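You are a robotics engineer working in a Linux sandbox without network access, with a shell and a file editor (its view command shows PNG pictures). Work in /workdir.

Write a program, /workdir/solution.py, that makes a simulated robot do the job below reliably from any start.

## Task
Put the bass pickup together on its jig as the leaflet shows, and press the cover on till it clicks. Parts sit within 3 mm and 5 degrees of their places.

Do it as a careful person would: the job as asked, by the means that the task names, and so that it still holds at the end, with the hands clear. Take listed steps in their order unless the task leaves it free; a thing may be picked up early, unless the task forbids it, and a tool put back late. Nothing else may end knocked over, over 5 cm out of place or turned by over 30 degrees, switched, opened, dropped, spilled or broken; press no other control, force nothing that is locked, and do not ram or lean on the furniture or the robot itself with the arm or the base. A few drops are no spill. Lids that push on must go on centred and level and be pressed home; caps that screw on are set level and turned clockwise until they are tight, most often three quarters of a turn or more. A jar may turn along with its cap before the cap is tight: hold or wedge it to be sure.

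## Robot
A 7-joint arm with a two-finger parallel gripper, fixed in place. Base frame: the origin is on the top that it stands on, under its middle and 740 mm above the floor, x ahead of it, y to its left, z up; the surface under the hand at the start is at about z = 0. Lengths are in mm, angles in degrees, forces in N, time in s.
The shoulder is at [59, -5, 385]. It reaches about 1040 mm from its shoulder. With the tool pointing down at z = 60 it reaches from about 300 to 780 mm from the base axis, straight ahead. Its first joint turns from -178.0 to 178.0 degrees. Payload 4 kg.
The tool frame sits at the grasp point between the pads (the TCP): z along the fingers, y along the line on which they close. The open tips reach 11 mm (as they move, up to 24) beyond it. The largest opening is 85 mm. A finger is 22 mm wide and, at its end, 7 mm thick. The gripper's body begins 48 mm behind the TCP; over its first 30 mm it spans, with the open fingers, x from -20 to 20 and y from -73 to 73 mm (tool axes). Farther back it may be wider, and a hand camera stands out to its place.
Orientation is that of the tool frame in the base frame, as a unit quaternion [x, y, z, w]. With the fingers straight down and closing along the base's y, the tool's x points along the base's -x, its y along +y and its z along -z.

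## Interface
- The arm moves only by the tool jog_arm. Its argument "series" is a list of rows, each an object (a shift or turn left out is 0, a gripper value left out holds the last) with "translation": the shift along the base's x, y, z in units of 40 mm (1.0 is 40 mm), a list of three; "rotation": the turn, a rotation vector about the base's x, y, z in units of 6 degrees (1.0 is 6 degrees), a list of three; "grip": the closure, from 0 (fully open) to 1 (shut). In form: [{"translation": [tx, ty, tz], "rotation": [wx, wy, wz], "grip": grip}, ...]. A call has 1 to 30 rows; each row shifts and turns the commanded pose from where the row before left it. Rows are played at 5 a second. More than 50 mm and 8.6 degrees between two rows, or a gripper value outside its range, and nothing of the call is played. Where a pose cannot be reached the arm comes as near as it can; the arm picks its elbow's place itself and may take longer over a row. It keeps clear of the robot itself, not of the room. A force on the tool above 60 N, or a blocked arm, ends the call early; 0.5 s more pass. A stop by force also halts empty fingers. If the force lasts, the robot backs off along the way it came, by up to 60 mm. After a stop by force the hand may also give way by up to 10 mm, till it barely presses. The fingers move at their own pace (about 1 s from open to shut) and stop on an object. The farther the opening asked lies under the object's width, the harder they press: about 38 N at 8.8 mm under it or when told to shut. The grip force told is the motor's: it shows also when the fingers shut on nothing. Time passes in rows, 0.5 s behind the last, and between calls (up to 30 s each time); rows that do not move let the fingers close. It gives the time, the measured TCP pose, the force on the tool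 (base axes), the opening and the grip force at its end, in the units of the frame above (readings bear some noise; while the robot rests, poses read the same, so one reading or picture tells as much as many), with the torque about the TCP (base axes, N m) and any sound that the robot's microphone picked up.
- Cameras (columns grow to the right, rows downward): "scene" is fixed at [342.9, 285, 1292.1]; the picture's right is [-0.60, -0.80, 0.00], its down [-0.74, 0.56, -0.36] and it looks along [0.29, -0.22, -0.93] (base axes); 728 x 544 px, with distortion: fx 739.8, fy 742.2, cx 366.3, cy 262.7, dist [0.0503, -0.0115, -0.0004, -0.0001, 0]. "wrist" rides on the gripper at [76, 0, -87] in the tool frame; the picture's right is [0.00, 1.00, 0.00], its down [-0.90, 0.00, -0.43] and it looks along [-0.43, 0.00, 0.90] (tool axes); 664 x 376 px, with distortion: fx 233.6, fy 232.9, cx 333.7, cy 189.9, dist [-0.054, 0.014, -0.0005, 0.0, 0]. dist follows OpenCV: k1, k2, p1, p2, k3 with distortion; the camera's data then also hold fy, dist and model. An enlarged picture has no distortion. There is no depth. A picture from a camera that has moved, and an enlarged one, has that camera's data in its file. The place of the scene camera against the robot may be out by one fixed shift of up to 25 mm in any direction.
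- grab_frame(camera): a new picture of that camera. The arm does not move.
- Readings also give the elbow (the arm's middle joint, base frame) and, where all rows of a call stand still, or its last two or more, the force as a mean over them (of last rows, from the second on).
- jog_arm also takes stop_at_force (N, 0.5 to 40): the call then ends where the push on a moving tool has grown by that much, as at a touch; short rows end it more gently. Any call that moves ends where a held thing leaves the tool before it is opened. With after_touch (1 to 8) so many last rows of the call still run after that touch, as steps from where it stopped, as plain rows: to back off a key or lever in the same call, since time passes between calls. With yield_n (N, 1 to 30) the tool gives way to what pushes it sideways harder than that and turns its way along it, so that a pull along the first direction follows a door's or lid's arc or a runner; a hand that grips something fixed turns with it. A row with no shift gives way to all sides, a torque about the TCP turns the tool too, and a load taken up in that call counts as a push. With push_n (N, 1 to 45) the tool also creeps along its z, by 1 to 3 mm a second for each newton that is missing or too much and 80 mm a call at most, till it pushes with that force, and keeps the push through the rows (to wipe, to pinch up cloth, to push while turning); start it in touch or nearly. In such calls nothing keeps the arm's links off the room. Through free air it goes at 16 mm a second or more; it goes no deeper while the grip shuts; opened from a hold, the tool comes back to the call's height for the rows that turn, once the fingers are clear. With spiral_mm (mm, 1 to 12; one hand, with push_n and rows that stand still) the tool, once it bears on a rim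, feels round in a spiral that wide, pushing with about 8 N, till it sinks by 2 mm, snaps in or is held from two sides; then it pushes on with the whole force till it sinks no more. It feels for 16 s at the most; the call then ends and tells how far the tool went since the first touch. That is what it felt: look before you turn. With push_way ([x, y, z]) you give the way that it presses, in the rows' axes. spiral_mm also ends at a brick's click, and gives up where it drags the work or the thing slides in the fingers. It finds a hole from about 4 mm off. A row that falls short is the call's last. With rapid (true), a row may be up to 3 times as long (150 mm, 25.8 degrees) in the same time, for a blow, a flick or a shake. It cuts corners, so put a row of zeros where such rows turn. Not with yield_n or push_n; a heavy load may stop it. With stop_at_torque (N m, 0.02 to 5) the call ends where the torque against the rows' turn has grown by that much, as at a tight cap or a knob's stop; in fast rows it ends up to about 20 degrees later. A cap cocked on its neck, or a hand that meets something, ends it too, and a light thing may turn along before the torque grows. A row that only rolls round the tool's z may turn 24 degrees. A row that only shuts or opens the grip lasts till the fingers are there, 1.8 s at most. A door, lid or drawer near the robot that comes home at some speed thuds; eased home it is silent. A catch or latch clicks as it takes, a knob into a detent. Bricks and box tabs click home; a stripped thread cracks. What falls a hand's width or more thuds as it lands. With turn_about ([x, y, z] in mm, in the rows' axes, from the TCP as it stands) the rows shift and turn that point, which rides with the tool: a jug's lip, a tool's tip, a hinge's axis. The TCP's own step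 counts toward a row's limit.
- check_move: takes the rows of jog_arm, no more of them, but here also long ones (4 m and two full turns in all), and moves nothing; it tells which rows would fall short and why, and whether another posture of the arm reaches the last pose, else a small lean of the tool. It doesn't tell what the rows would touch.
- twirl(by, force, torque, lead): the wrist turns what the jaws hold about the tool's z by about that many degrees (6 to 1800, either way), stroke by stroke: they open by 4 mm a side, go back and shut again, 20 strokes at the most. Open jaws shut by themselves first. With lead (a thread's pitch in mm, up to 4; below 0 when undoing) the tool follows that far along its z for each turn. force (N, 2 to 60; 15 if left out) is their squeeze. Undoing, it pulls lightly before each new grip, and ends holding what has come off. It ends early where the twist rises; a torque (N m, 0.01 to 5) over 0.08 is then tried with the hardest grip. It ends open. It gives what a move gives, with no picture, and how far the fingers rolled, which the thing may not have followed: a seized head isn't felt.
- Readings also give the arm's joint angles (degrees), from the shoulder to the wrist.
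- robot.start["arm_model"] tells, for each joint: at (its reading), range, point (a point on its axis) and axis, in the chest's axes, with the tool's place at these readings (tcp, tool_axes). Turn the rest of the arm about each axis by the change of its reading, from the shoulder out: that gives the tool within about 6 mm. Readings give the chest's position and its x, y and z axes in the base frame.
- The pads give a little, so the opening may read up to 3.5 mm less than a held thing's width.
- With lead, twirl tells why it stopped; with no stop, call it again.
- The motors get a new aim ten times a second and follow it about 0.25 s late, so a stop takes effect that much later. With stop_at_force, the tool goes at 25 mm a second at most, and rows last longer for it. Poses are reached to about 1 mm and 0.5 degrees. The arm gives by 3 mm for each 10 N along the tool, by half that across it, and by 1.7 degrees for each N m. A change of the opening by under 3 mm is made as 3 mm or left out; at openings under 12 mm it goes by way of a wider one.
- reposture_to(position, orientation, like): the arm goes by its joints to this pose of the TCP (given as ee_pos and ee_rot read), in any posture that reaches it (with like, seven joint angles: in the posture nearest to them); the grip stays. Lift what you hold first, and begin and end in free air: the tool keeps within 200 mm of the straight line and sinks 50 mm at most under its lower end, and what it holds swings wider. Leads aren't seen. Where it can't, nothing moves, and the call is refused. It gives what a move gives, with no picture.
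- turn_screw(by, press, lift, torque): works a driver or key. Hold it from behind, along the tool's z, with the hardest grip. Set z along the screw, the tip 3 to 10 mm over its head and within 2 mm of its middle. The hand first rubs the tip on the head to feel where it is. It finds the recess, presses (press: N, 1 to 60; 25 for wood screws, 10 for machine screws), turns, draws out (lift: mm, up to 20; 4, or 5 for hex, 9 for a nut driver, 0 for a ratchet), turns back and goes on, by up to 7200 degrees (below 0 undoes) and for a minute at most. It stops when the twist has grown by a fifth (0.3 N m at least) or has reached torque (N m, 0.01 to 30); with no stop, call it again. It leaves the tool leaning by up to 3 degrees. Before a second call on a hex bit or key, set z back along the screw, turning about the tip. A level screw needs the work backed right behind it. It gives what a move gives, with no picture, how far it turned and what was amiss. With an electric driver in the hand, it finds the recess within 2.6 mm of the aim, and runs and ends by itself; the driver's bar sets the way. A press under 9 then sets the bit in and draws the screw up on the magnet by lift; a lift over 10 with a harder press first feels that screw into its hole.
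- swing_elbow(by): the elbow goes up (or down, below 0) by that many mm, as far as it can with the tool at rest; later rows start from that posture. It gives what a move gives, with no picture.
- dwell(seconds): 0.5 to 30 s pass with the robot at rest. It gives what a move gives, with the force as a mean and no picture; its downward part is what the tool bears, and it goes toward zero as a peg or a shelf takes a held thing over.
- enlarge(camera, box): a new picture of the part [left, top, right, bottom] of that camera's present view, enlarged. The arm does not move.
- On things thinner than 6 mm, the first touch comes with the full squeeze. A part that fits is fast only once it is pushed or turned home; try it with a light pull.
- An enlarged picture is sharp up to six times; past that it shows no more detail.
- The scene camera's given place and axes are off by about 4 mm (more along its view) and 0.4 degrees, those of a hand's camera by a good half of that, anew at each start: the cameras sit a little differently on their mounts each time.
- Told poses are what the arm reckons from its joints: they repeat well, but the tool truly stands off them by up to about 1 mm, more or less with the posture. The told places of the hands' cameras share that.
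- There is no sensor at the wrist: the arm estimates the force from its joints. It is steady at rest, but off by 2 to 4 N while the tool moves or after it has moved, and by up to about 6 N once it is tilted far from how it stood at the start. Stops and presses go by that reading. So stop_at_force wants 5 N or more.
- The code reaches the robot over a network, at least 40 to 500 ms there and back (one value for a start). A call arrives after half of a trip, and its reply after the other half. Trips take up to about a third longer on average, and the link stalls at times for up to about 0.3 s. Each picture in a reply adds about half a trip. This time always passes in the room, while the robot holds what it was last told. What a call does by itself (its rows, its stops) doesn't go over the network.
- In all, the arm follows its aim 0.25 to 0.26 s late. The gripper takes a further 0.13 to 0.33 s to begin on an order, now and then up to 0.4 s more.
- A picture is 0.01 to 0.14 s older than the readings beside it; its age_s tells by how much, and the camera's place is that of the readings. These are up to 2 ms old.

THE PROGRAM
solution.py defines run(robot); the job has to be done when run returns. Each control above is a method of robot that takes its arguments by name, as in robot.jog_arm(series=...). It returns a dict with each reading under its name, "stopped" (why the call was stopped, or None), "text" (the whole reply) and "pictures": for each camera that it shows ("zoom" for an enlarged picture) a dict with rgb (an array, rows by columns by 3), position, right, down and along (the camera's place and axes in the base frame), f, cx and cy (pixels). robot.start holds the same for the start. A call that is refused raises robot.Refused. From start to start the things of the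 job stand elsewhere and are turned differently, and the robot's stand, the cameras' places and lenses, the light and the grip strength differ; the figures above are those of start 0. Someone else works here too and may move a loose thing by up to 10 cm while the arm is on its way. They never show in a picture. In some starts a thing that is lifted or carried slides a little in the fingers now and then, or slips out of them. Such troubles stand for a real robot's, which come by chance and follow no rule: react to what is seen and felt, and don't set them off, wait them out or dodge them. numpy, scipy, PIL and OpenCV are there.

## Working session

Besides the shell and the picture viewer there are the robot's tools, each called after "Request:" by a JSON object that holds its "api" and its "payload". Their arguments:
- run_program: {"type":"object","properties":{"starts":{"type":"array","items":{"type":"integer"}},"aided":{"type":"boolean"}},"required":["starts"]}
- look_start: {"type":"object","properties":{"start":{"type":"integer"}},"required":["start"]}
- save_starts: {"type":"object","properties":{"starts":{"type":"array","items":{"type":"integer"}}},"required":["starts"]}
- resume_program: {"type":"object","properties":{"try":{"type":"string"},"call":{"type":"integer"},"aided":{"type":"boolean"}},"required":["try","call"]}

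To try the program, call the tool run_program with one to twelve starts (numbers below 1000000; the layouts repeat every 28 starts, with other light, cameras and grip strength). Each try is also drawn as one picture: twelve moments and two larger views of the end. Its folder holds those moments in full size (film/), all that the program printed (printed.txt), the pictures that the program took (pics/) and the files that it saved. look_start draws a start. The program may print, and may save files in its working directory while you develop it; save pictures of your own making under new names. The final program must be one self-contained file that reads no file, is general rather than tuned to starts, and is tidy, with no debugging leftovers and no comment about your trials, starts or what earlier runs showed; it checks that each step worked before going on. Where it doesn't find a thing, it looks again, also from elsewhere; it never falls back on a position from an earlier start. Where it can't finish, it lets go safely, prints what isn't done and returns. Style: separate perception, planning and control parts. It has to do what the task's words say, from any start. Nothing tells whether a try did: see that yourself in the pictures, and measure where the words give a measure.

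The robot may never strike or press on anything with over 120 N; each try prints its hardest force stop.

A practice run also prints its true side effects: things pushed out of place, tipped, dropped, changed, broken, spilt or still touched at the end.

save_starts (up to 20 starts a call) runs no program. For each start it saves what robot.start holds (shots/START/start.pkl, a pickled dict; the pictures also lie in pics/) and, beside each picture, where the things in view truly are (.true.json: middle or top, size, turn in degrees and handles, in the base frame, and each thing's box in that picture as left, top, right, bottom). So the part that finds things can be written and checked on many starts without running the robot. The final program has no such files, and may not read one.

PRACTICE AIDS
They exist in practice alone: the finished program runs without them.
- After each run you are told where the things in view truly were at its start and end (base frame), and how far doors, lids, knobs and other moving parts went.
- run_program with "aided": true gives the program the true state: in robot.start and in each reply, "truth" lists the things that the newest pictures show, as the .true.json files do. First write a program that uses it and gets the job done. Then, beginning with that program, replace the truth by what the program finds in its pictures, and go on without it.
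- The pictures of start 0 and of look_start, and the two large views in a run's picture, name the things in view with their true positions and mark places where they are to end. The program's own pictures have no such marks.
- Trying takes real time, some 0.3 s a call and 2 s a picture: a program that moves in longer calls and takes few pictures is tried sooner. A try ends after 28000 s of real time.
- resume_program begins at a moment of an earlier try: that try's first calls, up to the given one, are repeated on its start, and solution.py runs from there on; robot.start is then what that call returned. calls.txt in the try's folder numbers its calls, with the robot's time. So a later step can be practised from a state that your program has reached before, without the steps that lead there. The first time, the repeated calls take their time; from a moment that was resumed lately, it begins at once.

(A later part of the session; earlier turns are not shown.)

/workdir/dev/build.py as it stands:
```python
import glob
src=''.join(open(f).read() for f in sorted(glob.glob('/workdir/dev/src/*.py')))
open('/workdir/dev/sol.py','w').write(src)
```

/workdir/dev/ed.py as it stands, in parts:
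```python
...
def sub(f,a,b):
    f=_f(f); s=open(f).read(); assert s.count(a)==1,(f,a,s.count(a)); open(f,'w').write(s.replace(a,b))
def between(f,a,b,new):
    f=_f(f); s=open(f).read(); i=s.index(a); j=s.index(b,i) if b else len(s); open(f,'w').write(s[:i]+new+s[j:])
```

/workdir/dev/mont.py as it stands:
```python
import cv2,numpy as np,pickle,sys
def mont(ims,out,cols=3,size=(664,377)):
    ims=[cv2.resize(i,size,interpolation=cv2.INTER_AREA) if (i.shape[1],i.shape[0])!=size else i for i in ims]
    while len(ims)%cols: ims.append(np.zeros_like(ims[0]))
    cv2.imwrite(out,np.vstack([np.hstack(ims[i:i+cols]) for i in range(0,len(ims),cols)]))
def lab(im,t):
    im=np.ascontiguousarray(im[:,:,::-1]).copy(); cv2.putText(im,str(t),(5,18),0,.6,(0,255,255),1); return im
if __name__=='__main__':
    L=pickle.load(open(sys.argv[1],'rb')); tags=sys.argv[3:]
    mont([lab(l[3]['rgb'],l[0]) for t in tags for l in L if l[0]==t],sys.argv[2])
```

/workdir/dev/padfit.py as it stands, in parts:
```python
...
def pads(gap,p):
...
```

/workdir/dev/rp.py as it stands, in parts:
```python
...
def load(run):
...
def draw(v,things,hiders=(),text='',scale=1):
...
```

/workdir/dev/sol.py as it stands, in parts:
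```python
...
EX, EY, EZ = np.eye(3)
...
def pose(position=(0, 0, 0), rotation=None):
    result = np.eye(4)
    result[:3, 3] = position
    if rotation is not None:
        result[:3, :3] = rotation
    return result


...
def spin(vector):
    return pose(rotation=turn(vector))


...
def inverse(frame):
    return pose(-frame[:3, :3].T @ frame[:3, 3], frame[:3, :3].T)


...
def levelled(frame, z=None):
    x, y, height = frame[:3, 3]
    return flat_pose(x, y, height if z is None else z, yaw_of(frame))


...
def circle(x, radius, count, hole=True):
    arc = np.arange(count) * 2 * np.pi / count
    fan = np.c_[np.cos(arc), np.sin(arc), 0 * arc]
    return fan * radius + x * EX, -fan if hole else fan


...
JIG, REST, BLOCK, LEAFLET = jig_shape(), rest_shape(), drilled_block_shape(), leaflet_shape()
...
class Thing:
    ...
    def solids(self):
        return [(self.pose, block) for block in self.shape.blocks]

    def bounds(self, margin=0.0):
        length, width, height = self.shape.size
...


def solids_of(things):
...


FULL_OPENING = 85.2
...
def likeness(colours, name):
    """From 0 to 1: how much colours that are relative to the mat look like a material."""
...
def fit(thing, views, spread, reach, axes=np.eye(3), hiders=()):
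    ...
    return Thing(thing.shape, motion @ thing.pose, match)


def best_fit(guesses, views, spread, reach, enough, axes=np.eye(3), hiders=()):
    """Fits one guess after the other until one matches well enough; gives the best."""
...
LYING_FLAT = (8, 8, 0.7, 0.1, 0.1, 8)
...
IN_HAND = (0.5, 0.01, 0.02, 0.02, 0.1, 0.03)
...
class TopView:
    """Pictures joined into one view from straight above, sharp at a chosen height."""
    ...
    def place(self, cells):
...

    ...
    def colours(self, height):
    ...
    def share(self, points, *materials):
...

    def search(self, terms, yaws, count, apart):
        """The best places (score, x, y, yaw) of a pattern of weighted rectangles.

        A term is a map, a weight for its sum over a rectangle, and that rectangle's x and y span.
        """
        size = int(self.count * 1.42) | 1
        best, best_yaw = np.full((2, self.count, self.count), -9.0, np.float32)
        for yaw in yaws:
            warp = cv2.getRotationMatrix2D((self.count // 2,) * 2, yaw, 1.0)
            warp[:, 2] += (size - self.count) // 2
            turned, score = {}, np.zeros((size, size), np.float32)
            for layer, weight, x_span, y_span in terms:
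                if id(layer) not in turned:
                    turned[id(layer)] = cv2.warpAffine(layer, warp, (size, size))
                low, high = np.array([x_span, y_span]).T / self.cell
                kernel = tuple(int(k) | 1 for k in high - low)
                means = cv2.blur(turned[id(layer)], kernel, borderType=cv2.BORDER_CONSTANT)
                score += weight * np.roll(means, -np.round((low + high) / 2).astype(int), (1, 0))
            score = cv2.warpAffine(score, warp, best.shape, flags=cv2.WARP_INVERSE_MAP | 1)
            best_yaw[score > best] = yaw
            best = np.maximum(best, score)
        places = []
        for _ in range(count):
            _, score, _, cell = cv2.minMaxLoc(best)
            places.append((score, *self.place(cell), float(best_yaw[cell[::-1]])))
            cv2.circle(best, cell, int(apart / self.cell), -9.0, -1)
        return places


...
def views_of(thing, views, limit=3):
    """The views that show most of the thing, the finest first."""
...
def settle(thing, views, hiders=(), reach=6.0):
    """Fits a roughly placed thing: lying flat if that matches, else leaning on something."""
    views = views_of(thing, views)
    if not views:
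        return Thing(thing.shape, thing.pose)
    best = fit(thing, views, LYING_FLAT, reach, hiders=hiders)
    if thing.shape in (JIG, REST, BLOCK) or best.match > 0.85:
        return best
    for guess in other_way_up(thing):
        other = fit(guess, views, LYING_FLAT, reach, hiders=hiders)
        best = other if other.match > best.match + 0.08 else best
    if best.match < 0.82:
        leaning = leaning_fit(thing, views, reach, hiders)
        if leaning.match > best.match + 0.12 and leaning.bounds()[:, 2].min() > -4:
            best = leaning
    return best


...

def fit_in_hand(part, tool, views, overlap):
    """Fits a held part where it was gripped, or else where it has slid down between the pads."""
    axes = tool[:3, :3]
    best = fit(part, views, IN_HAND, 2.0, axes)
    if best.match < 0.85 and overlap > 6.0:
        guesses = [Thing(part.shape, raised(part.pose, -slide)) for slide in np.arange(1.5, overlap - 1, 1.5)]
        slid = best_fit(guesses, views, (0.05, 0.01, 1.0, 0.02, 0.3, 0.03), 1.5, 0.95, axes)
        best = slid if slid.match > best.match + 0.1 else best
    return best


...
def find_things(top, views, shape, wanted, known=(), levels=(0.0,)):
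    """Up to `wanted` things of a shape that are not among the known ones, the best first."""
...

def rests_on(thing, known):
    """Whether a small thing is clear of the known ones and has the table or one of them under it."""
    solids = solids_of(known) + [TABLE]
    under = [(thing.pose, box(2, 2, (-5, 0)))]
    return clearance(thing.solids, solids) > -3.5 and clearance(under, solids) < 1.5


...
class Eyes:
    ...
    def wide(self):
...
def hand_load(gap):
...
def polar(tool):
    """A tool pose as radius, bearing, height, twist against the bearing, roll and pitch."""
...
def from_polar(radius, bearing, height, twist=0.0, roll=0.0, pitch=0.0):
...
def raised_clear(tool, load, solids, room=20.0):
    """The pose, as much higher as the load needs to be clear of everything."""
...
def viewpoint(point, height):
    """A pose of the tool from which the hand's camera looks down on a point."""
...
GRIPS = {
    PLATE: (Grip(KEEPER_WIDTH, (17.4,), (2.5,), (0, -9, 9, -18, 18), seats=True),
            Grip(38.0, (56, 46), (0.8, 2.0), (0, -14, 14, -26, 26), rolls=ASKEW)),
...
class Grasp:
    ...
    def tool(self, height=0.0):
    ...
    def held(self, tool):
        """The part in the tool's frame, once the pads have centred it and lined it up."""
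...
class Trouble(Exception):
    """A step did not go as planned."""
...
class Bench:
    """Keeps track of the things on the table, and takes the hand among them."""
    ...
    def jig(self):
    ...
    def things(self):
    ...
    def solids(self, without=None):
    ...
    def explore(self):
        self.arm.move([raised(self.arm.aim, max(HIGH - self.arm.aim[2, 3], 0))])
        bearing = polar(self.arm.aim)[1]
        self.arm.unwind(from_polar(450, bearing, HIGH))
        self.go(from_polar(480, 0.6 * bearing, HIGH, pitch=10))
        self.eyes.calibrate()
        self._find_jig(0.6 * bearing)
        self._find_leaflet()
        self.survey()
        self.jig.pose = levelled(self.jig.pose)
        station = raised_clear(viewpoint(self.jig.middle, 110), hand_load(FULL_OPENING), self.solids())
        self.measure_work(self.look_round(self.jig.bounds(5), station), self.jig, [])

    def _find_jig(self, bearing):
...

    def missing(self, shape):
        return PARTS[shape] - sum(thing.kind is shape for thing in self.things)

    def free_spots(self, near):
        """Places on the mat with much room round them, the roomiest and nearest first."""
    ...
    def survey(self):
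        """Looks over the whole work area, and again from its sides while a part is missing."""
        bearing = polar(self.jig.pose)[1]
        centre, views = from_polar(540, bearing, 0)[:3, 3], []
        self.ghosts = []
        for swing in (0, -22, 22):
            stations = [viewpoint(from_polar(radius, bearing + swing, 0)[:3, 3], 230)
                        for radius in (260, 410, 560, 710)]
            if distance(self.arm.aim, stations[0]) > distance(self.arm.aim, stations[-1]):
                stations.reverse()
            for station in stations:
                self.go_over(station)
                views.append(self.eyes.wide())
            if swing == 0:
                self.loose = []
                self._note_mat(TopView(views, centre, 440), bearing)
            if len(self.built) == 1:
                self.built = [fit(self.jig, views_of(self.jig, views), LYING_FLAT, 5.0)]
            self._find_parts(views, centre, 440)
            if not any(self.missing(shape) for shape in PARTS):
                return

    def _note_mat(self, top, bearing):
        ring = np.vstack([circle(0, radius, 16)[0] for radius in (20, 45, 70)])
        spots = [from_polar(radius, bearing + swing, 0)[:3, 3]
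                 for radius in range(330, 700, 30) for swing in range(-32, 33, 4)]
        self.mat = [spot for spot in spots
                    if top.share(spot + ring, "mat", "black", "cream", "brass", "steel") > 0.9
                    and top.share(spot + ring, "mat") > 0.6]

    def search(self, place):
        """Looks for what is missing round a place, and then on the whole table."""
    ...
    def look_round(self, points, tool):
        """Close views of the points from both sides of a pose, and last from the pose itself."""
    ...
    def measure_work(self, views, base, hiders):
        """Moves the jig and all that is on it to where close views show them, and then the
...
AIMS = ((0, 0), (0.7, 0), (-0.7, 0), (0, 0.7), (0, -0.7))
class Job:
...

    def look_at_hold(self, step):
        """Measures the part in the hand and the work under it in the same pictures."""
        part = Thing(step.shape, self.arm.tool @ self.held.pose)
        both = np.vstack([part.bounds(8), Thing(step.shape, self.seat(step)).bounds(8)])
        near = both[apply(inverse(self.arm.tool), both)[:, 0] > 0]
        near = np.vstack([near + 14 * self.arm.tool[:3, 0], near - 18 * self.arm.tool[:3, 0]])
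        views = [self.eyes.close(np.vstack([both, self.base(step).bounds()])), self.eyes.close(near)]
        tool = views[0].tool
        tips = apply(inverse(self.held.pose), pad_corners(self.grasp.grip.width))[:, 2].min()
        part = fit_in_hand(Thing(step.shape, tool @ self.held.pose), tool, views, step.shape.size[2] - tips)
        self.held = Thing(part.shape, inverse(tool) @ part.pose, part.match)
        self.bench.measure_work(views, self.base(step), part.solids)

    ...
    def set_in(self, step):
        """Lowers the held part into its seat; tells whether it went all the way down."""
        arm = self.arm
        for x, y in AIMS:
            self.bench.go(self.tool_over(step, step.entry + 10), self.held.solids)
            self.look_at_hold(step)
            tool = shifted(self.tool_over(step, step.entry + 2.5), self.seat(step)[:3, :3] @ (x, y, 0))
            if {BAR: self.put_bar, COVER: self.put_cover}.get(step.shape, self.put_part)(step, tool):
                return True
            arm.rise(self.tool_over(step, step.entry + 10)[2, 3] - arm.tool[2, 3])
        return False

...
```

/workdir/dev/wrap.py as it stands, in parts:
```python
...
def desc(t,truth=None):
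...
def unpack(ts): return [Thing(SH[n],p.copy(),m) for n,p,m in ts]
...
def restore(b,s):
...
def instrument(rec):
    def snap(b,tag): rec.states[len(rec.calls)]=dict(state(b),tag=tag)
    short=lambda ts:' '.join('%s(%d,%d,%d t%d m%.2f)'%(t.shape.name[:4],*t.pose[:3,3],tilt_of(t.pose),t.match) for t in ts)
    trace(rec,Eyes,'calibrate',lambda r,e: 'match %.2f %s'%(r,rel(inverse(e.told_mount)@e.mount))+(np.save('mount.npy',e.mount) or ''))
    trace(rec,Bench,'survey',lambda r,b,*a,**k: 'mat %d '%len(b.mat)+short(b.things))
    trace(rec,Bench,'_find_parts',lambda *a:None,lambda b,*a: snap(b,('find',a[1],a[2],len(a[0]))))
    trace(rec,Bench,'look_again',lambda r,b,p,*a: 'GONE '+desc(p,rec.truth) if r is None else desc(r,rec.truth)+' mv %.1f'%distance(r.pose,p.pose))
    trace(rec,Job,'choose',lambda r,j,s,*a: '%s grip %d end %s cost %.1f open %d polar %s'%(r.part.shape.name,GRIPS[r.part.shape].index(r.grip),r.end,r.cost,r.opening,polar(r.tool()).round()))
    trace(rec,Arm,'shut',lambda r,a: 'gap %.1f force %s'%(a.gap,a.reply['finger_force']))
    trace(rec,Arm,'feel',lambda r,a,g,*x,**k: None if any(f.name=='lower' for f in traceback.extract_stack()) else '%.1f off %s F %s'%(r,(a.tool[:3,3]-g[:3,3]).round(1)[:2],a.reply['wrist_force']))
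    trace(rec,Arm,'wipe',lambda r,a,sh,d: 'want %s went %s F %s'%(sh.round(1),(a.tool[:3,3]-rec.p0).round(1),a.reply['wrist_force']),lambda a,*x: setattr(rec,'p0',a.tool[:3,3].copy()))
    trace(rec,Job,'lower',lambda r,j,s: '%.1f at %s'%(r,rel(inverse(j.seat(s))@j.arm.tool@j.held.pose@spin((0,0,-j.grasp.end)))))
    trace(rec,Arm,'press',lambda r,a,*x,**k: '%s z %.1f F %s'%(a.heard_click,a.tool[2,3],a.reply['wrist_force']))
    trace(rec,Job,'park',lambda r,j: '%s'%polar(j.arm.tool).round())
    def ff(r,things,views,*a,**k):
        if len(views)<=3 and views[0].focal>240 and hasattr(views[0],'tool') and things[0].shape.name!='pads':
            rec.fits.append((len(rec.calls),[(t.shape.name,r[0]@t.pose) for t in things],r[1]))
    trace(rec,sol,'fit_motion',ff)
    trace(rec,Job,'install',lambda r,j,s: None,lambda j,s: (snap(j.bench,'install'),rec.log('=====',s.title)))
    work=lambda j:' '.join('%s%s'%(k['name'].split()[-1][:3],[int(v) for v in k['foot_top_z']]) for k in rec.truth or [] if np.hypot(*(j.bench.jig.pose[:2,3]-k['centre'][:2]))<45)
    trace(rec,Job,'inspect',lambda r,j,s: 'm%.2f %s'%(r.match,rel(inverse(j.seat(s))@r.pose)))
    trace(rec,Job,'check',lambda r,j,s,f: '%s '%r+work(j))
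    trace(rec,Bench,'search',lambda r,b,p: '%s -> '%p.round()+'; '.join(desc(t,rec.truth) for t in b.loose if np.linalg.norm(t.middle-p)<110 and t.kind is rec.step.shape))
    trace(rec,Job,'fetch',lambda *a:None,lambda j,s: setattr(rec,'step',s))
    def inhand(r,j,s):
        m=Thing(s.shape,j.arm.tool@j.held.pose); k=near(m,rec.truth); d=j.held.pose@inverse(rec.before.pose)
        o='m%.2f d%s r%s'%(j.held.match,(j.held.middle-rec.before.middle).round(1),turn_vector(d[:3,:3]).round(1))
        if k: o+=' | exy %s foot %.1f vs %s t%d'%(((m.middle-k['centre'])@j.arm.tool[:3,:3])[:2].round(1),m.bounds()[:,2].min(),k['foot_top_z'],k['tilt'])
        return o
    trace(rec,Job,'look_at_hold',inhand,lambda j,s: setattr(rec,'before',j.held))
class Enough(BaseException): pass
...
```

```bash
cd /workdir; cat dev/show.py dev/rp.py; ls runs/025_start1 | head -20; sed -n 130,200p runs/025_start1/log.txt | cut -c1-200
```

```text
import sys; sys.path.insert(0,'/workdir/dev')
from rp import *
run=sys.argv[1]; V,T,calls=load(run); F=pickle.load(open(glob.glob(f'/workdir/runs/{run}*')[0]+'/fits.pkl','rb'))
ims=[]
for a in sys.argv[2:]:
    i,_,b=a.rstrip('r').partition(':'); b=b or i; i=int(i); best={}; v=V[i]; v.rgb=(np.clip(v.rgb,0,255)/255)**.7*255
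    last={}
    for c,th,h in F:
        k=(len(th),th[0][0])
        if c==int(b) and not a.endswith('r') and h>=best.get(k,0): last[k]=th; best[k]=h
    ims.append(draw(v,[Thing(SH[n],p) for th in last.values() for n,p in th],text=a))
mont(ims,'/workdir/v/a.png',cols=min(3,len(ims)) if len(ims)!=4 else 2)
import sys,pickle,glob,time; sys.path.insert(0,'/workdir/dev')
import build
from wrap import *
from mont import mont,lab
def load(run):
    d=glob.glob(f'/workdir/runs/{run}*')[0]
    st,calls=pickle.load(open(d+'/rec.pkl','rb'))
    class A: pass
    a=A(); r=A(); r.start=st; r.grab_frame=lambda camera: st if 'pictures' in st and 'wrist' in st['pictures'] else calls[0][2]; a.tool=pose(st['ee_pos'],Rotation.from_quat(st['ee_rot']).as_matrix()); a.gap=85.2
    eyes=Eyes(r,a); meta={}
    if os.path.exists(d+'/mount.npy'): eyes.mount=np.load(d+'/mount.npy')
    for i,(n,k,r) in enumerate(calls,1):
        if not isinstance(r,dict): continue
        if n in('grab_frame','enlarge'): meta[i]=(a.tool,a.gap)
        elif 'ee_pos' in r: a.tool=pose(r['ee_pos'],Rotation.from_quat(r['ee_rot']).as_matrix()); a.gap=r['finger_gap']
    class Lazy:
        def __contains__(s,i): return i in meta
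        def __iter__(s): return iter(meta)
        def __getitem__(s,i):
            n,k,r=calls[i-1]; a.tool,a.gap=meta[i]; v=eyes._view(list(r['pictures'].values())[0]); v.gap=a.gap; v.kind=n; v.truth=r.get('truth'); v.eyes=eyes; return v
    V=Lazy()
    T=list({(t['name'],tuple(t['centre'])):t for c in calls if isinstance(c[2],dict) for t in c[2].get('truth',[])}.values())
    return V,T,calls
def draw(v,things,hiders=(),text='',scale=1):
    im=cv2.resize(np.clip(v.rgb,0,255).astype(np.uint8),None,fx=scale,fy=scale,interpolation=cv2.INTER_CUBIC)
    for t in things:
        e=find_edges(v,[t],0.7,list(hiders)+solids_of(o for o in things if o is not t))
        if not e: continue
        good=e.found&(np.abs(e.misfit())<0.22+0.55*e.grain)
        for p,g in zip((v.pixels(v.local(e.points))+.5)*scale-.5,good): cv2.circle(im,(int(p[0]*16),int(p[1]*16)),14,(0,255,0) if g else (255,0,255),-1,cv2.LINE_AA,4)
    return lab(im,text)
calls.txt
film
film.png
fits.pkl
log.txt
mount.npy
pics
printed.txt
rec.pkl
solution.py
states.pkl
619  816 feel 0.0 off [-0.5  0.5] F [-0.2, -2.0, 3.5]
621  818 shut gap 12.8 force 42.3
625  824 look_at_hold m0.76 d[-0.1  0.  -0. ] r[-0.  0.  0.] | exy [0.2 0.2] foot 39.5 vs [38.0, 56.0] t0
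629  829 lower 4.5 at [-0.04  0.11  4.52] r[ 0.2 -0.1 -0.1]
633  832 look_at_hold m0.56 d[ 0.  0. -0.] r[-0.  0.  0.] | exy [0.4 0.1] foot 37.7 vs [34.0, 60.0] t4
637  837 lower 4.7 at [ 0.65 -0.63  4.65] r[-0.2  0.3 -0.2]
641  840 look_at_hold m0.52 d[ 0.  0. -0.] r[-0.  0.  0.] | exy [ 0.7 -0. ] foot 38.3 vs [33.0, 61.0] t5
645  845 lower 4.5 at [ 0.02 -0.74  4.51] r[ 0.1 -0.  -0.1]
649  848 look_at_hold m0.52 d[-0.2  0.  -0. ] r[-0. -0.  0.] | exy [-0.1  0.6] foot 38.3 vs [33.0, 61.0] t5
653  853 lower 4.3 at [-0.01  1.08  4.32] r[ 0.2 -0.1  0.3]
657  856 look_at_hold m0.47 d[-0.1  0.  -0. ] r[-0.  0.  0.] | exy [-0.   0.1] foot 38.3 vs [33.0, 61.0] t5
661  861 lower 4.6 at [ 0.13 -0.58  4.57] r[-0.3  0.2 -0.2]
667  872 feel 2.2 off [0.9 0.1] F [-0.3, -1.8, 5.2]
667  872 park [533.   7.  28.  -0.   0.  -0.]
681  890 search [597.  67.   4.] -> base plate [597.2  66.5   0.9] y7 t0.0 m0.86 | e[ 0.2 -0.5 -5.1] y1 t0 [0.0, 17.0]
684  890 choose base plate grip 0 end 0 cost 1.7 open 17 polar [532.   7.  28.  -0.  -0.   0.]
690  900 look_again base plate [597.1  66.5   0.7] y7 t0.0 m0.92 | e[ 0.1 -0.5 -5.3] y1 t0 [0.0, 17.0] mv 0.2
696  908 feel 0.1 off [-0.5  0.4] F [0.1, -0.8, 1.1]
698  911 shut gap 12.8 force 41.8
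700  916 EVENT jog_arm stopped in row 19: the held thing left the tool; t | [514.8, -128.9, 67.8] 
700  916 PRINT base plate on the jig: the part slipped out of the fingers
711  930 inspect m0.06 [ 1.17 -0.07  0.01] r[-0.   0.   1.4]
711  930 check False 
720  942 search [ 524. -129.   44.] -> base plate [533.3 -85.9  11.7] y0 t32.9 m0.86 | e[ 0.3 -3.3 -3.8] y0 t33 [0.0, 35.0]
723  942 choose base plate grip 0 end 0 cost 2.1 open 17 polar [488.  -8.  34.   9. -33.  -0.]
729  955 look_again base plate [533.5 -85.8  11.3] y0 t33.6 m0.95 | e[ 0.5 -3.1 -4.2] y0 t33 [0.0, 35.0] mv 0.4
735  964 feel -0.3 off [ 0.5 -0.3] F [1.8, -0.2, -1.0]
737  966 shut gap 12.8 force 41.9
741  971 look_at_hold m0.68 d[-0.  0. -0.] r[-0.  0.  0.] | exy [0.6 0.2] foot 37.1 vs [37.0, 55.0] t0
745  976 lower 7.9 at [ 0.1  -0.02  7.9 ] r[-0.1  0.2  0.1]
749  978 look_at_hold m0.63 d[-0.2 -0.  -0. ] r[ 0.  0. -0.] | exy [0.  0.9] foot 38.3 vs [36.0, 56.0] t2
756  986 lower 7.0 at [ 0.42 -0.2   6.92] r[ 0.1 -0.3 -0. ]
760  989 look_at_hold m0.63 d[-0.1 -0.  -0. ] r[ 0.  0. -0.] | exy [ 0.2 -0. ] foot 38.3 vs [35.0, 57.0] t2
764  994 lower 6.6 at [-0.26 -0.07  6.58] r[-0.2  0.1  0.1]
768  997 look_at_hold m0.68 d[-0.2  0.  -0. ] r[-0.  0.  0.] | exy [-0.1 -0.1] foot 38.4 vs [34.0, 58.0] t3
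772 1002 lower 6.5 at [0.11 0.81 6.44] r[ 0.3 -0.2 -0. ]
776 1005 look_at_hold m0.54 d[-0.2 -0.  -0. ] r[-0.  0. -0.] | exy [-0.3  0.1] foot 38.3 vs [35.0, 58.0] t3
780 1010 lower 6.7 at [ 0.24 -1.    6.72] r[-0.1  0.3 -0. ]
782 1016 EVENT jog_arm stopped in row 22: the held thing left the tool; t | [605.5, 68.3, 51.3] 
782 1016 PRINT base plate on the jig: the part slipped out of the fingers
796 1033 search [595.  67.  28.] -> base plate [596.2  65.8   0.4] y1 t0.0 m0.79 | e[ 0.2 -0.2 -5.6] y0 t0 [0.0, 17.0]
796 1033 PRINT Stopped: base plate on the jig failed again and again. Not done: base plate on the jig, ferrite bar 1, ferrite bar 2, coil on its posts, pole piece 1, pole piece 2, pole piece 3, pole p
```

View /workdir/runs/025_start1/film.png

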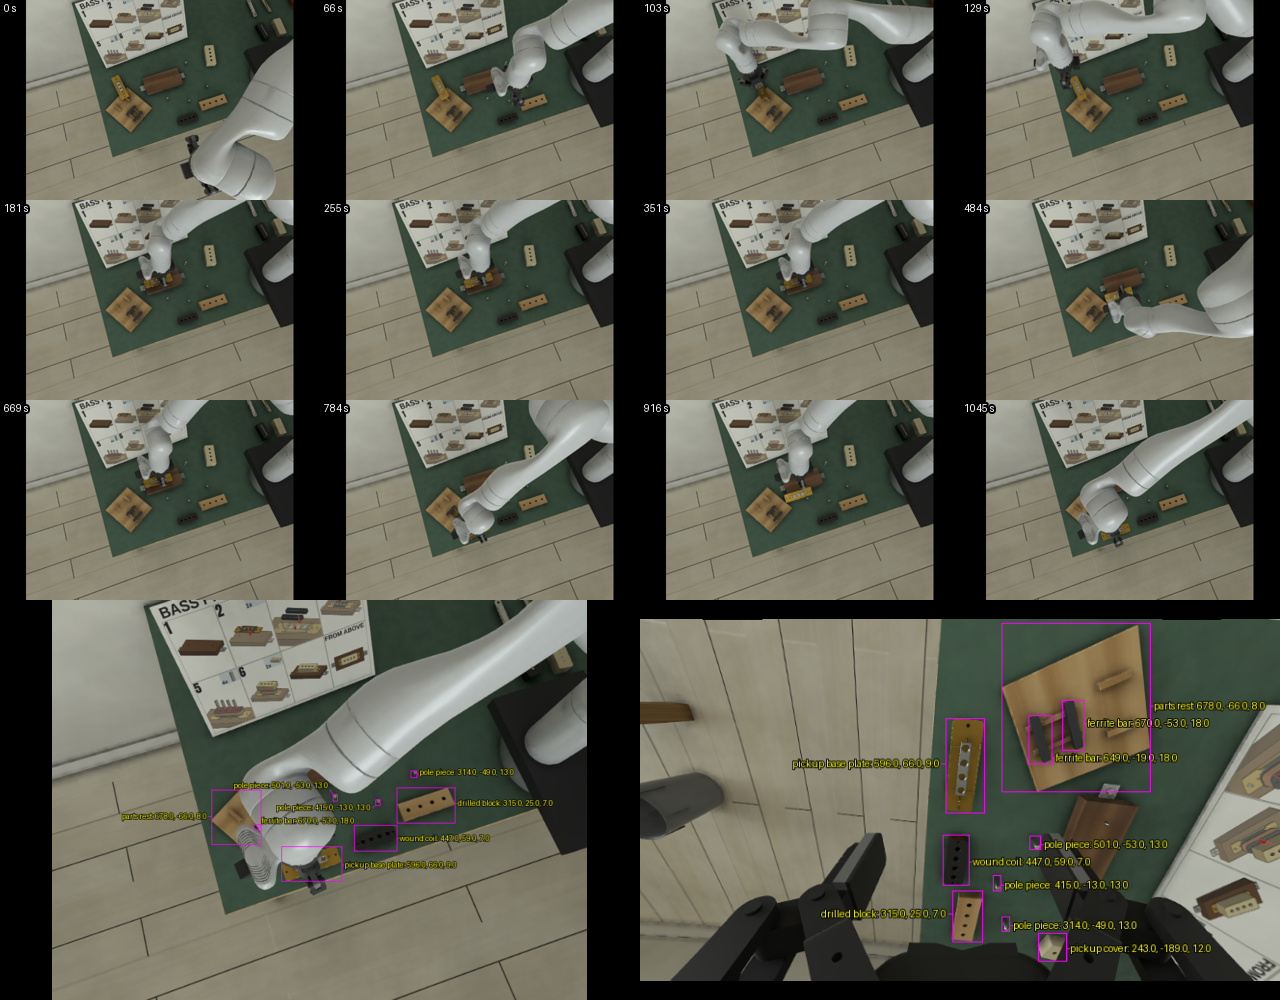

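```bash
cd /workdir; cat > dev/t5.py <<'E'
import sys; sys.path.insert(0,'/workdir/dev')
from rp import *
run='025_start1'
V,T,calls=load(run); S=pickle.load(open(f'/workdir/runs/{run}/states.pkl','rb'))
print(S.keys()); s=S[31]; jig=unpack(s['built'])[0]; print(desc(jig))
ids=[i for i in V if i<=31]; print([(i,V[i].kind) for i in ids])
ims=[draw(V[i],[jig],text=str(i)) for i in ids[-9:]]
mont(ims,'/workdir/v/a.png',cols=3)
E
python3 dev/t5.py
```

```text
dict_keys([17, 31, 62, 140, 205, 285, 327, 367, 447, 527, 604, 681, 720, 796])
jig [ 515.2 -139.7    0.7] y0 t0.0 m0.55
[(1, 'grab_frame'), (5, 'enlarge'), (7, 'grab_frame'), (9, 'grab_frame'), (11, 'grab_frame'), (13, 'grab_frame'), (15, 'grab_frame'), (17, 'grab_frame'), (20, 'enlarge'), (21, 'enlarge'), (23, 'enlarge'), (25, 'enlarge'), (27, 'enlarge'), (29, 'enlarge'), (31, 'enlarge')]
```

View /workdir/v/a.png

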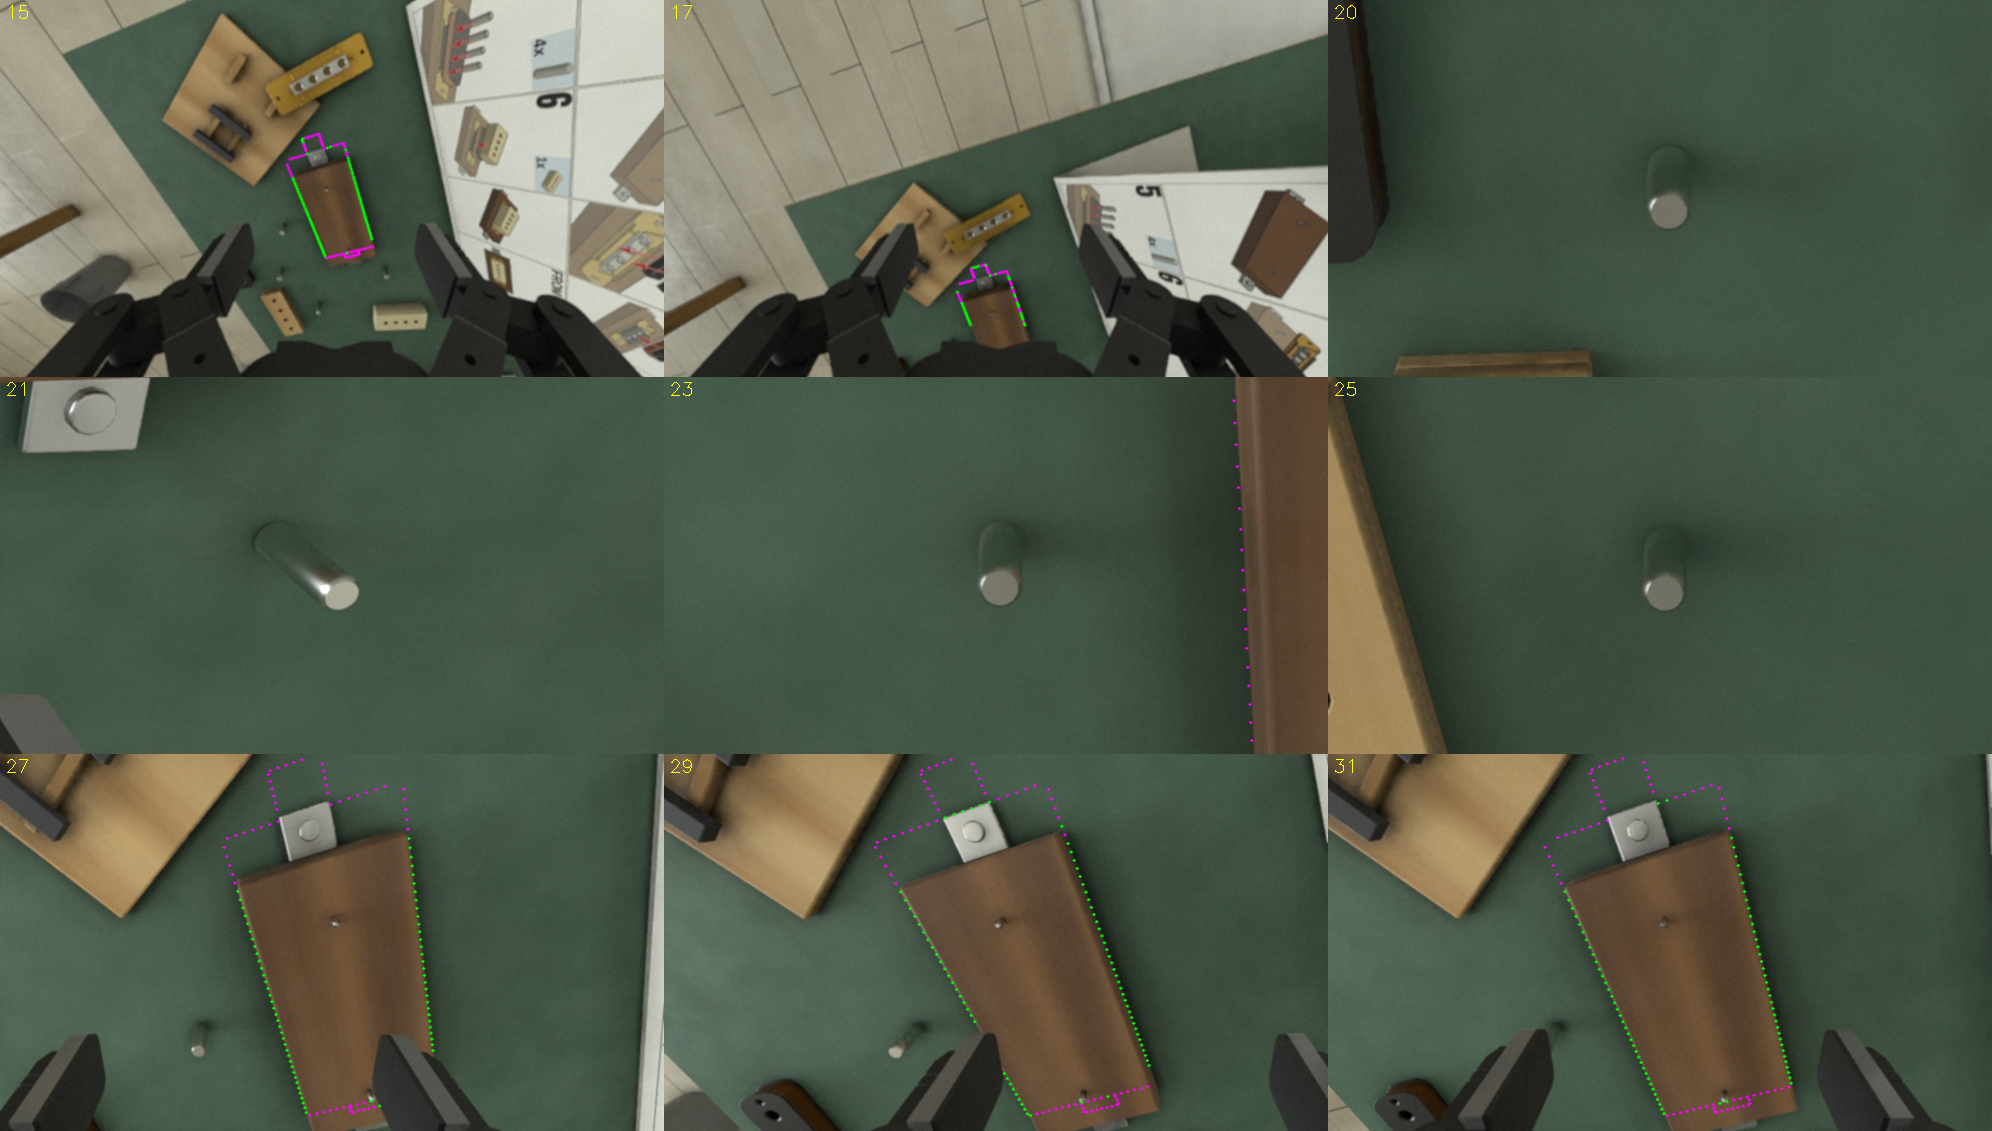

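```bash
cd /workdir; cat dev/calls.py; python3 - <<'E'
import sys,pickle; sys.path.insert(0,'/workdir/dev')
st,calls=pickle.load(open('runs/025_start1/rec.pkl','rb'))
for i in range(31,52):
    n,k,r=calls[i-1]
    t=[x for x in r.get('truth',[]) if 'plate' in x['name']]
    print(i,n,r.get('clock'),r.get('ee_pos'),r.get('finger_gap'),r.get('wrist_force'),[(x['centre'],x['yaw'],x['tilt'],x['foot_top_z']) for x in t])
E
```

```text
import sys,pickle,glob,numpy as np
d=glob.glob(f'/workdir/runs/{sys.argv[1]}*')[0]; st,calls=pickle.load(open(d+'/rec.pkl','rb'))
for a in sys.argv[2:]:
    lo,_,hi=a.partition('-')
    for i in range(int(lo),int(hi or lo)+1):
        n,k,r=calls[i-1]
        if not isinstance(r,dict) or 'ee_pos' not in r or n in('enlarge','grab_frame','check_move'): print(i,n); continue
        print(i,n,len(k.get('series',[])),'g%.2f'%k['series'][-1].get('grip',-1) if 'series' in k else '',r['clock'],r['ee_pos'],'gap',r['finger_gap'],r['finger_force'],'F',r['wrist_force'],(r['stopped'] or '')[:60])
31 enlarge None None None None [([688.0, -176.0, 18.0], 99.0, 9, [0.0, 36.0])]
32 check_move None None None None [([688.0, -176.0, 18.0], 99.0, 9, [0.0, 36.0])]
33 jog_arm 92.0 [636.4, -191.8, 81.9] 85.2 [-2.3, -1.3, 0.6] [([688.0, -176.0, 18.0], 99.0, 9, [0.0, 36.0])]
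34 enlarge None None None None [([688.0, -176.0, 18.0], 99.0, 9, [0.0, 36.0])]
35 jog_arm 95.2 [722.6, -177.1, 78.8] 85.2 [0.0, -0.6, 2.4] [([688.0, -176.0, 18.0], 99.0, 9, [0.0, 36.0])]
36 enlarge None None None None [([688.0, -176.0, 18.0], 99.0, 9, [0.0, 36.0])]
37 jog_arm 97.5 [691.2, -183.2, 75.3] 85.2 [-0.3, -0.6, 1.2] [([688.0, -176.0, 18.0], 99.0, 9, [0.0, 36.0])]
38 enlarge None None None None [([688.0, -176.0, 18.0], 99.0, 9, [0.0, 36.0])]
39 jog_arm 99.7 [690.8, -182.9, 75.7] 17.6 [-1.5, -0.6, 1.6] [([688.0, -176.0, 18.0], 99.0, 9, [0.0, 36.0])]
40 jog_arm 100.6 [690.8, -182.9, 75.7] 17.6 [-1.4, -0.6, 1.6] [([688.0, -176.0, 18.0], 99.0, 9, [0.0, 36.0])]
41 jog_arm 102.3 [688.1, -181.4, 53.5] 17.6 [-1.3, -1.0, 1.0] [([688.0, -176.0, 18.0], 99.0, 9, [0.0, 36.0])]
42 jog_arm 103.3 [688.1, -180.8, 50.0] 17.6 [-0.3, -0.5, 1.2] [([688.0, -176.0, 18.0], 99.0, 9, [0.0, 36.0])]
43 jog_arm 104.2 [688.1, -180.5, 45.8] 17.6 [0.0, -1.1, 0.2] [([688.0, -176.0, 18.0], 99.0, 9, [0.0, 36.0])]
44 jog_arm 105.7 [688.2, -179.2, 36.7] 17.6 [-0.7, -0.1, 1.7] [([688.0, -176.0, 18.0], 99.0, 9, [0.0, 36.0])]
45 jog_arm 106.9 [689.0, -179.6, 39.4] 0.0 [0.7, 0.0, 3.8] [([688.0, -177.0, 18.0], 99.0, 9, [0.0, 35.0])]
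46 jog_arm 107.7 [689.0, -179.6, 39.4] 0.0 [0.8, 0.1, 3.7] [([688.0, -177.0, 18.0], 99.0, 9, [0.0, 35.0])]
47 jog_arm 108.7 [688.6, -179.9, 39.7] 16.8 [0.4, 0.2, 3.9] [([697.0, -175.0, 18.0], 99.0, 8, [0.0, 36.0])]
48 jog_arm 109.5 [688.6, -179.9, 39.7] 16.8 [0.4, 0.2, 3.8] [([697.0, -175.0, 18.0], 99.0, 8, [0.0, 36.0])]
49 jog_arm 110.3 [688.6, -179.9, 39.7] 16.8 [0.4, 0.2, 3.9] [([697.0, -175.0, 18.0], 99.0, 8, [0.0, 36.0])]
50 jog_arm 111.1 [688.6, -179.9, 39.7] 16.8 [0.5, 0.3, 3.9] [([697.0, -175.0, 18.0], 99.0, 8, [0.0, 36.0])]
51 jog_arm 112.7 [688.1, -179.5, 75.2] 16.8 [-0.4, -1.1, -0.8] [([697.0, -175.0, 18.0], 99.0, 9, [0.0, 36.0])]
```

```bash
cd /workdir; python3 dev/calls.py 025_start1 184-186 304-308 345-348 698-701 780-783 | cut -c1-170; python3 - <<'E'
import sys,pickle; sys.path.insert(0,'/workdir/dev')
st,calls=pickle.load(open('runs/025_start1/rec.pkl','rb'))
for i in (185,307,347,700,782): print(calls[i-1][2]['stopped'])
E
```

```text
184 jog_arm 6 g1.00 279.3 [504.5, -139.0, 52.0] gap 12.8 41.9 F [-1.4, -0.1, 2.2] stopped in row 5: the force on the tool changed by as much a
185 jog_arm 3 g1.00 280.4 [504.8, -139.5, 66.6] gap 0.0 29.4 F [0.2, -1.0, -0.3] stopped in row 3: the held thing left the tool; the commande
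186 jog_arm 1 g0.80 281.6 [504.9, -139.5, 66.5] gap 16.8 0.0 F [0.3, -1.0, -0.3] 
304 jog_arm 1 g1.00 426.9 [588.4, 65.9, 27.2] gap 13.2 42.3 F [1.4, 0.8, 4.0] 
305 jog_arm 1 g1.00 427.7 [588.3, 65.9, 27.2] gap 12.8 41.9 F [0.9, 1.1, 2.5] 
306 jog_arm 2 g1.00 428.7 [588.2, 66.3, 37.0] gap 12.8 41.4 F [0.5, -0.4, -0.6] 
307 jog_arm 22 g1.00 432.8 [512.2, -131.3, 66.6] gap 0.0 33.6 F [1.2, 0.9, 0.9] stopped in row 19: the held thing left the tool; the command
308 jog_arm 1 g0.80 434.0 [512.3, -131.7, 66.8] gap 16.8 0.0 F [0.7, 0.3, 1.1] 
345 jog_arm 1 g1.00 484.4 [522.1, -70.9, 33.7] gap 12.8 41.5 F [1.4, -0.2, 2.5] 
346 jog_arm 2 g1.00 485.6 [522.6, -71.1, 44.0] gap 12.8 41.5 F [-0.1, -0.1, 0.0] 
347 jog_arm 19 g1.00 488.5 [513.7, -115.1, 68.8] gap 0.0 33.5 F [0.8, 0.6, -1.3] stopped in row 12: the held thing left the tool; the command
348 jog_arm 1 g0.80 489.9 [513.7, -115.2, 68.8] gap 16.8 0.2 F [0.7, 0.8, -1.5] 
698 jog_arm 1 g1.00 910.6 [587.8, 65.9, 28.0] gap 12.8 41.8 F [0.3, -0.2, 0.7] 
699 jog_arm 2 g1.00 911.6 [587.6, 66.0, 37.9] gap 12.8 41.9 F [-0.7, -0.9, -0.4] 
700 jog_arm 22 g1.00 915.9 [514.8, -128.9, 67.8] gap 0.0 31.0 F [-0.1, 0.4, 2.0] stopped in row 19: the held thing left the tool; the command
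701 jog_arm 1 g0.80 917.1 [514.8, -128.8, 67.8] gap 16.8 0.1 F [-0.1, 0.5, 2.0] 
780 jog_arm 6 g1.00 1009.8 [526.9, -141.2, 54.0] gap 12.8 41.9 F [-0.7, -1.5, 0.4] stopped in row 5: the force on the tool changed by as much a
781 jog_arm 2 g1.00 1010.9 [526.6, -140.9, 64.9] gap 12.8 41.8 F [-0.7, -1.4, -2.3] 
782 jog_arm 23 g1.00 1015.7 [605.5, 68.3, 51.3] gap 0.0 30.2 F [0.5, -2.2, 0.3] stopped in row 22: the held thing left the tool; the command
783 jog_arm 1 g0.80 1017.0 [605.4, 68.4, 51.2] gap 16.8 0.1 F [0.4, -2.3, 0.5] 
stopped in row 3: the held thing left the tool; the commanded pose is now the measured one
stopped in row 19: the held thing left the tool; the commanded pose is now the measured one
stopped in row 12: the held thing left the tool; the commanded pose is now the measured one
stopped in row 19: the held thing left the tool; the commanded pose is now the measured one
stopped in row 22: the held thing left the tool; the commanded pose is now the measured one
```

```bash
cd /workdir; cat dev/ed.py; python3 - <<'E'
import sys; sys.path.insert(0,'/workdir/dev')
from ed import sub, between
sub(35,'''    best = fit(thing, views, LYING_FLAT, reach, hiders=hiders)
    if thing.shape in''','''    guesses = [Thing(thing.shape, thing.pose @ pose(shift * EX))
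               for shift in (0, -10, 10, -20, 20) if abs(shift) < thing.shape.size[0] / 5]
    best = best_fit(guesses, views, LYING_FLAT, reach, 0.85, hiders=hiders)
    if thing.shape in''')
sub(35,'''def fit_in_hand(part, tool, views, overlap):
    """Fits a held part where it was gripped, or else where it has slid down between the pads."""
    axes = tool[:3, :3]
    best = fit(part, views, IN_HAND, 2.0, axes)
''','''def fit_in_hand(part, tool, views, overlap, bumped):
    """Fits a held part where it was gripped, or else where it has slid down between the pads.

    After it has bumped into something, it may also have swung round the line between the pads.
    """
    axes = tool[:3, :3]
    best = fit(part, views, IN_HAND, 2.0, axes)
    if best.match < 0.85 and bumped:
        pinch = pose(part.middle + (part.shape.size[2] - overlap) / 2 * part.pose[:3, 2], axes)
        guesses = [Thing(part.shape, pinch @ spin(swing * EY) @ inverse(pinch) @ part.pose)
                   for swing in (-2, 2, -5, 5, -9, 9)]
        swung = best_fit(guesses, views, (0.5, 0.01, 0.1, 0.02, 1.5, 0.03), 1.5, 0.95, axes)
        best = swung if swung.match > best.match + 0.1 else best
''')
sub(35,'''def rests_on(thing, known):''','''def open_mat(top, spots):
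    """Those of the spots that lie on the mat, well inside its edges."""
    green = (likeness(top.colours(0.0), "mat") > 0.5).astype(np.uint8)
    cells = cv2.findNonZero(cv2.morphologyEx(green, cv2.MORPH_OPEN, np.ones((9, 9), np.uint8)))
    if cells is None:
        return []
    outline = cv2.convexHull(top.place(cells).astype(np.float32))
    ring = np.vstack([circle(0, radius, 16)[0] for radius in (20, 45, 70)])
    return [spot for spot in spots
            if cv2.pointPolygonTest(outline, (float(spot[0]), float(spot[1])), True) > 85
            and top.share(spot + ring, "mat") > 0.6]


def rests_on(thing, known):''')
between(70,'    def _note_mat(self','    def search(self','')
sub(70,'''                self._note_mat(TopView(views, centre, 440), bearing)
            if len(self.built) == 1:
                self.built = [fit(self.jig, views_of(self.jig, views), LYING_FLAT, 5.0)]
''','''                spots = [from_polar(radius, bearing + aside, 0)[:3, 3]
                         for radius in range(330, 700, 20) for aside in range(-33, 34, 3)]
                self.mat = open_mat(TopView(views, centre, 440), spots)
            if len(self.built) == 1 and not self.soundings:
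                self.built = [settle(self.jig, views)]
''')
sub(70,'''        self.survey()
        self.jig.pose = levelled(self.jig.pose)
        station = raised_clear(viewpoint(self.jig.middle, 110), hand_load(FULL_OPENING), self.solids())
        self.measure_work(self.look_round(self.jig.bounds(5), station), self.jig, [])
''','''        self.survey()
        self._measure_jig()
''')
sub(70,'''    def missing(self, shape):''','''    def _measure_jig(self):
        for height in (110, 140, 90):
            station = raised_clear(viewpoint(self.jig.middle, height), hand_load(FULL_OPENING), self.solids())
            views = self.look_round(self.jig.bounds(12), station)
            seen = settle(self.jig, views, solids_of(self.things[1:]))
            self.built = [Thing(JIG, levelled(seen.pose), seen.match)]
            if seen.match > 0.7:
                self.measure_work(views, self.jig, [])
                return
        raise Trouble("the jig does not look as it should")

    def missing(self, shape):''')
sub(50,'(17.4,), (2.5,)','(17.4,), (1.7,)')
sub(80,'def look_at_hold(self, step):','def look_at_hold(self, step, bumped):')
sub(80,'''        part = fit_in_hand(Thing(step.shape, tool @ self.held.pose), tool, views, step.shape.size[2] - tips)
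''','''        part = fit_in_hand(Thing(step.shape, tool @ self.held.pose), tool, views,
                           step.shape.size[2] - tips, bumped)
''')
sub(80,'self.look_at_hold(step)','self.look_at_hold(step, bumped=(x, y) != AIMS[0])')
E
sed -i 's/def inhand(r,j,s):/def inhand(r,j,s,**k):/; s/inhand,lambda j,s: setattr/inhand,lambda j,s,**k: setattr/' dev/wrap.py
cat > dev/t5.py <<'E'
import sys; sys.path.insert(0,'/workdir/dev')
from rp import *
ims=[]
for run in ('025_start1','025_start2','025_start5','025_start13','018_start0','018_start6'):
    V,T,calls=load(run); S=pickle.load(open(f'/workdir/runs/{run}/states.pkl','rb'))
    k=min(k for k in S if S[k]['tag']=='install'); s=S[k]; jig=unpack(s['built'])[0]
    ids=[i for i in V if i<=k]; wide=[i for i in ids if V[i].kind=='grab_frame']
    others=solids_of(unpack(s['fixtures'])+unpack(s['loose']))
    t0=time.time(); j=settle(jig,[V[i] for i in ids[-3:]],others); print(run,desc(jig),'->',desc(j),round(time.time()-t0,1))
    v=V[wide[1]]; print('   first',[desc(t) for t in find_things(TopView([v], v.eye, 560, cell=3.0), [v], JIG, 1)])
    views=[V[i] for i in wide[-4:]]; bearing=polar(j.pose)[1]; centre=from_polar(540,bearing,0)[:3,3]; top=TopView(views,centre,440)
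    spots=[from_polar(radius, bearing + aside, 0)[:3, 3] for radius in range(330, 700, 20) for aside in range(-33, 34, 3)]
    b=Bench(None,None); restore(b,s); b.mat=open_mat(top,spots); free=b.free_spots(j.middle)
    im=np.clip(top.colours(0.0)*90,0,255).astype(np.uint8).copy()
    px=lambda p: tuple(int(c) for c in (p[:2]-top.centre)/top.cell+top.count//2)
    for p in b.mat: cv2.circle(im,px(p),1,(255,255,0),-1)
    for n,p in enumerate(free): cv2.circle(im,px(p),4 if n==0 else 2,(255,0,0),-1)
    ims.append(lab(im,run))
mont(ims,'/workdir/v/a.png',cols=3)
E
python3 dev/t5.py
```

```text
import os
D='/workdir/dev/src/'
def _f(f): return D+[x for x in os.listdir(D) if x.startswith(str(f))][0]
def sub(f,a,b):
    f=_f(f); s=open(f).read(); assert s.count(a)==1,(f,a,s.count(a)); open(f,'w').write(s.replace(a,b))
def between(f,a,b,new):
    f=_f(f); s=open(f).read(); i=s.index(a); j=s.index(b,i) if b else len(s); open(f,'w').write(s[:i]+new+s[j:])
025_start1 jig [ 515.2 -139.7    0.7] y0 t0.0 m0.55 -> jig [ 495.  -139.7    0.7] y0 t0.0 m0.98 0.7
   first ['jig [ 496.5 -139.2    0.2] y0 t0.0 m0.90']Traceback (most recent call last):
  File "/workdir/dev/t5.py", line 13, in <module>
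    b=Bench(None,None); restore(b,s); b.mat=open_mat(top,spots); free=b.free_spots(j.middle)
                        ~~~~~~~^^^^^
  File "/workdir/dev/wrap.py", line 46, in restore
    b.mat=s['mat']; b.eyes.mount=s['mount']; b.soundings=s.get('n',1)
                    ^^^^^^^^^^^^
AttributeError: 'NoneType' object has no attribute 'mount' and no __dict__ for setting new attributes
```

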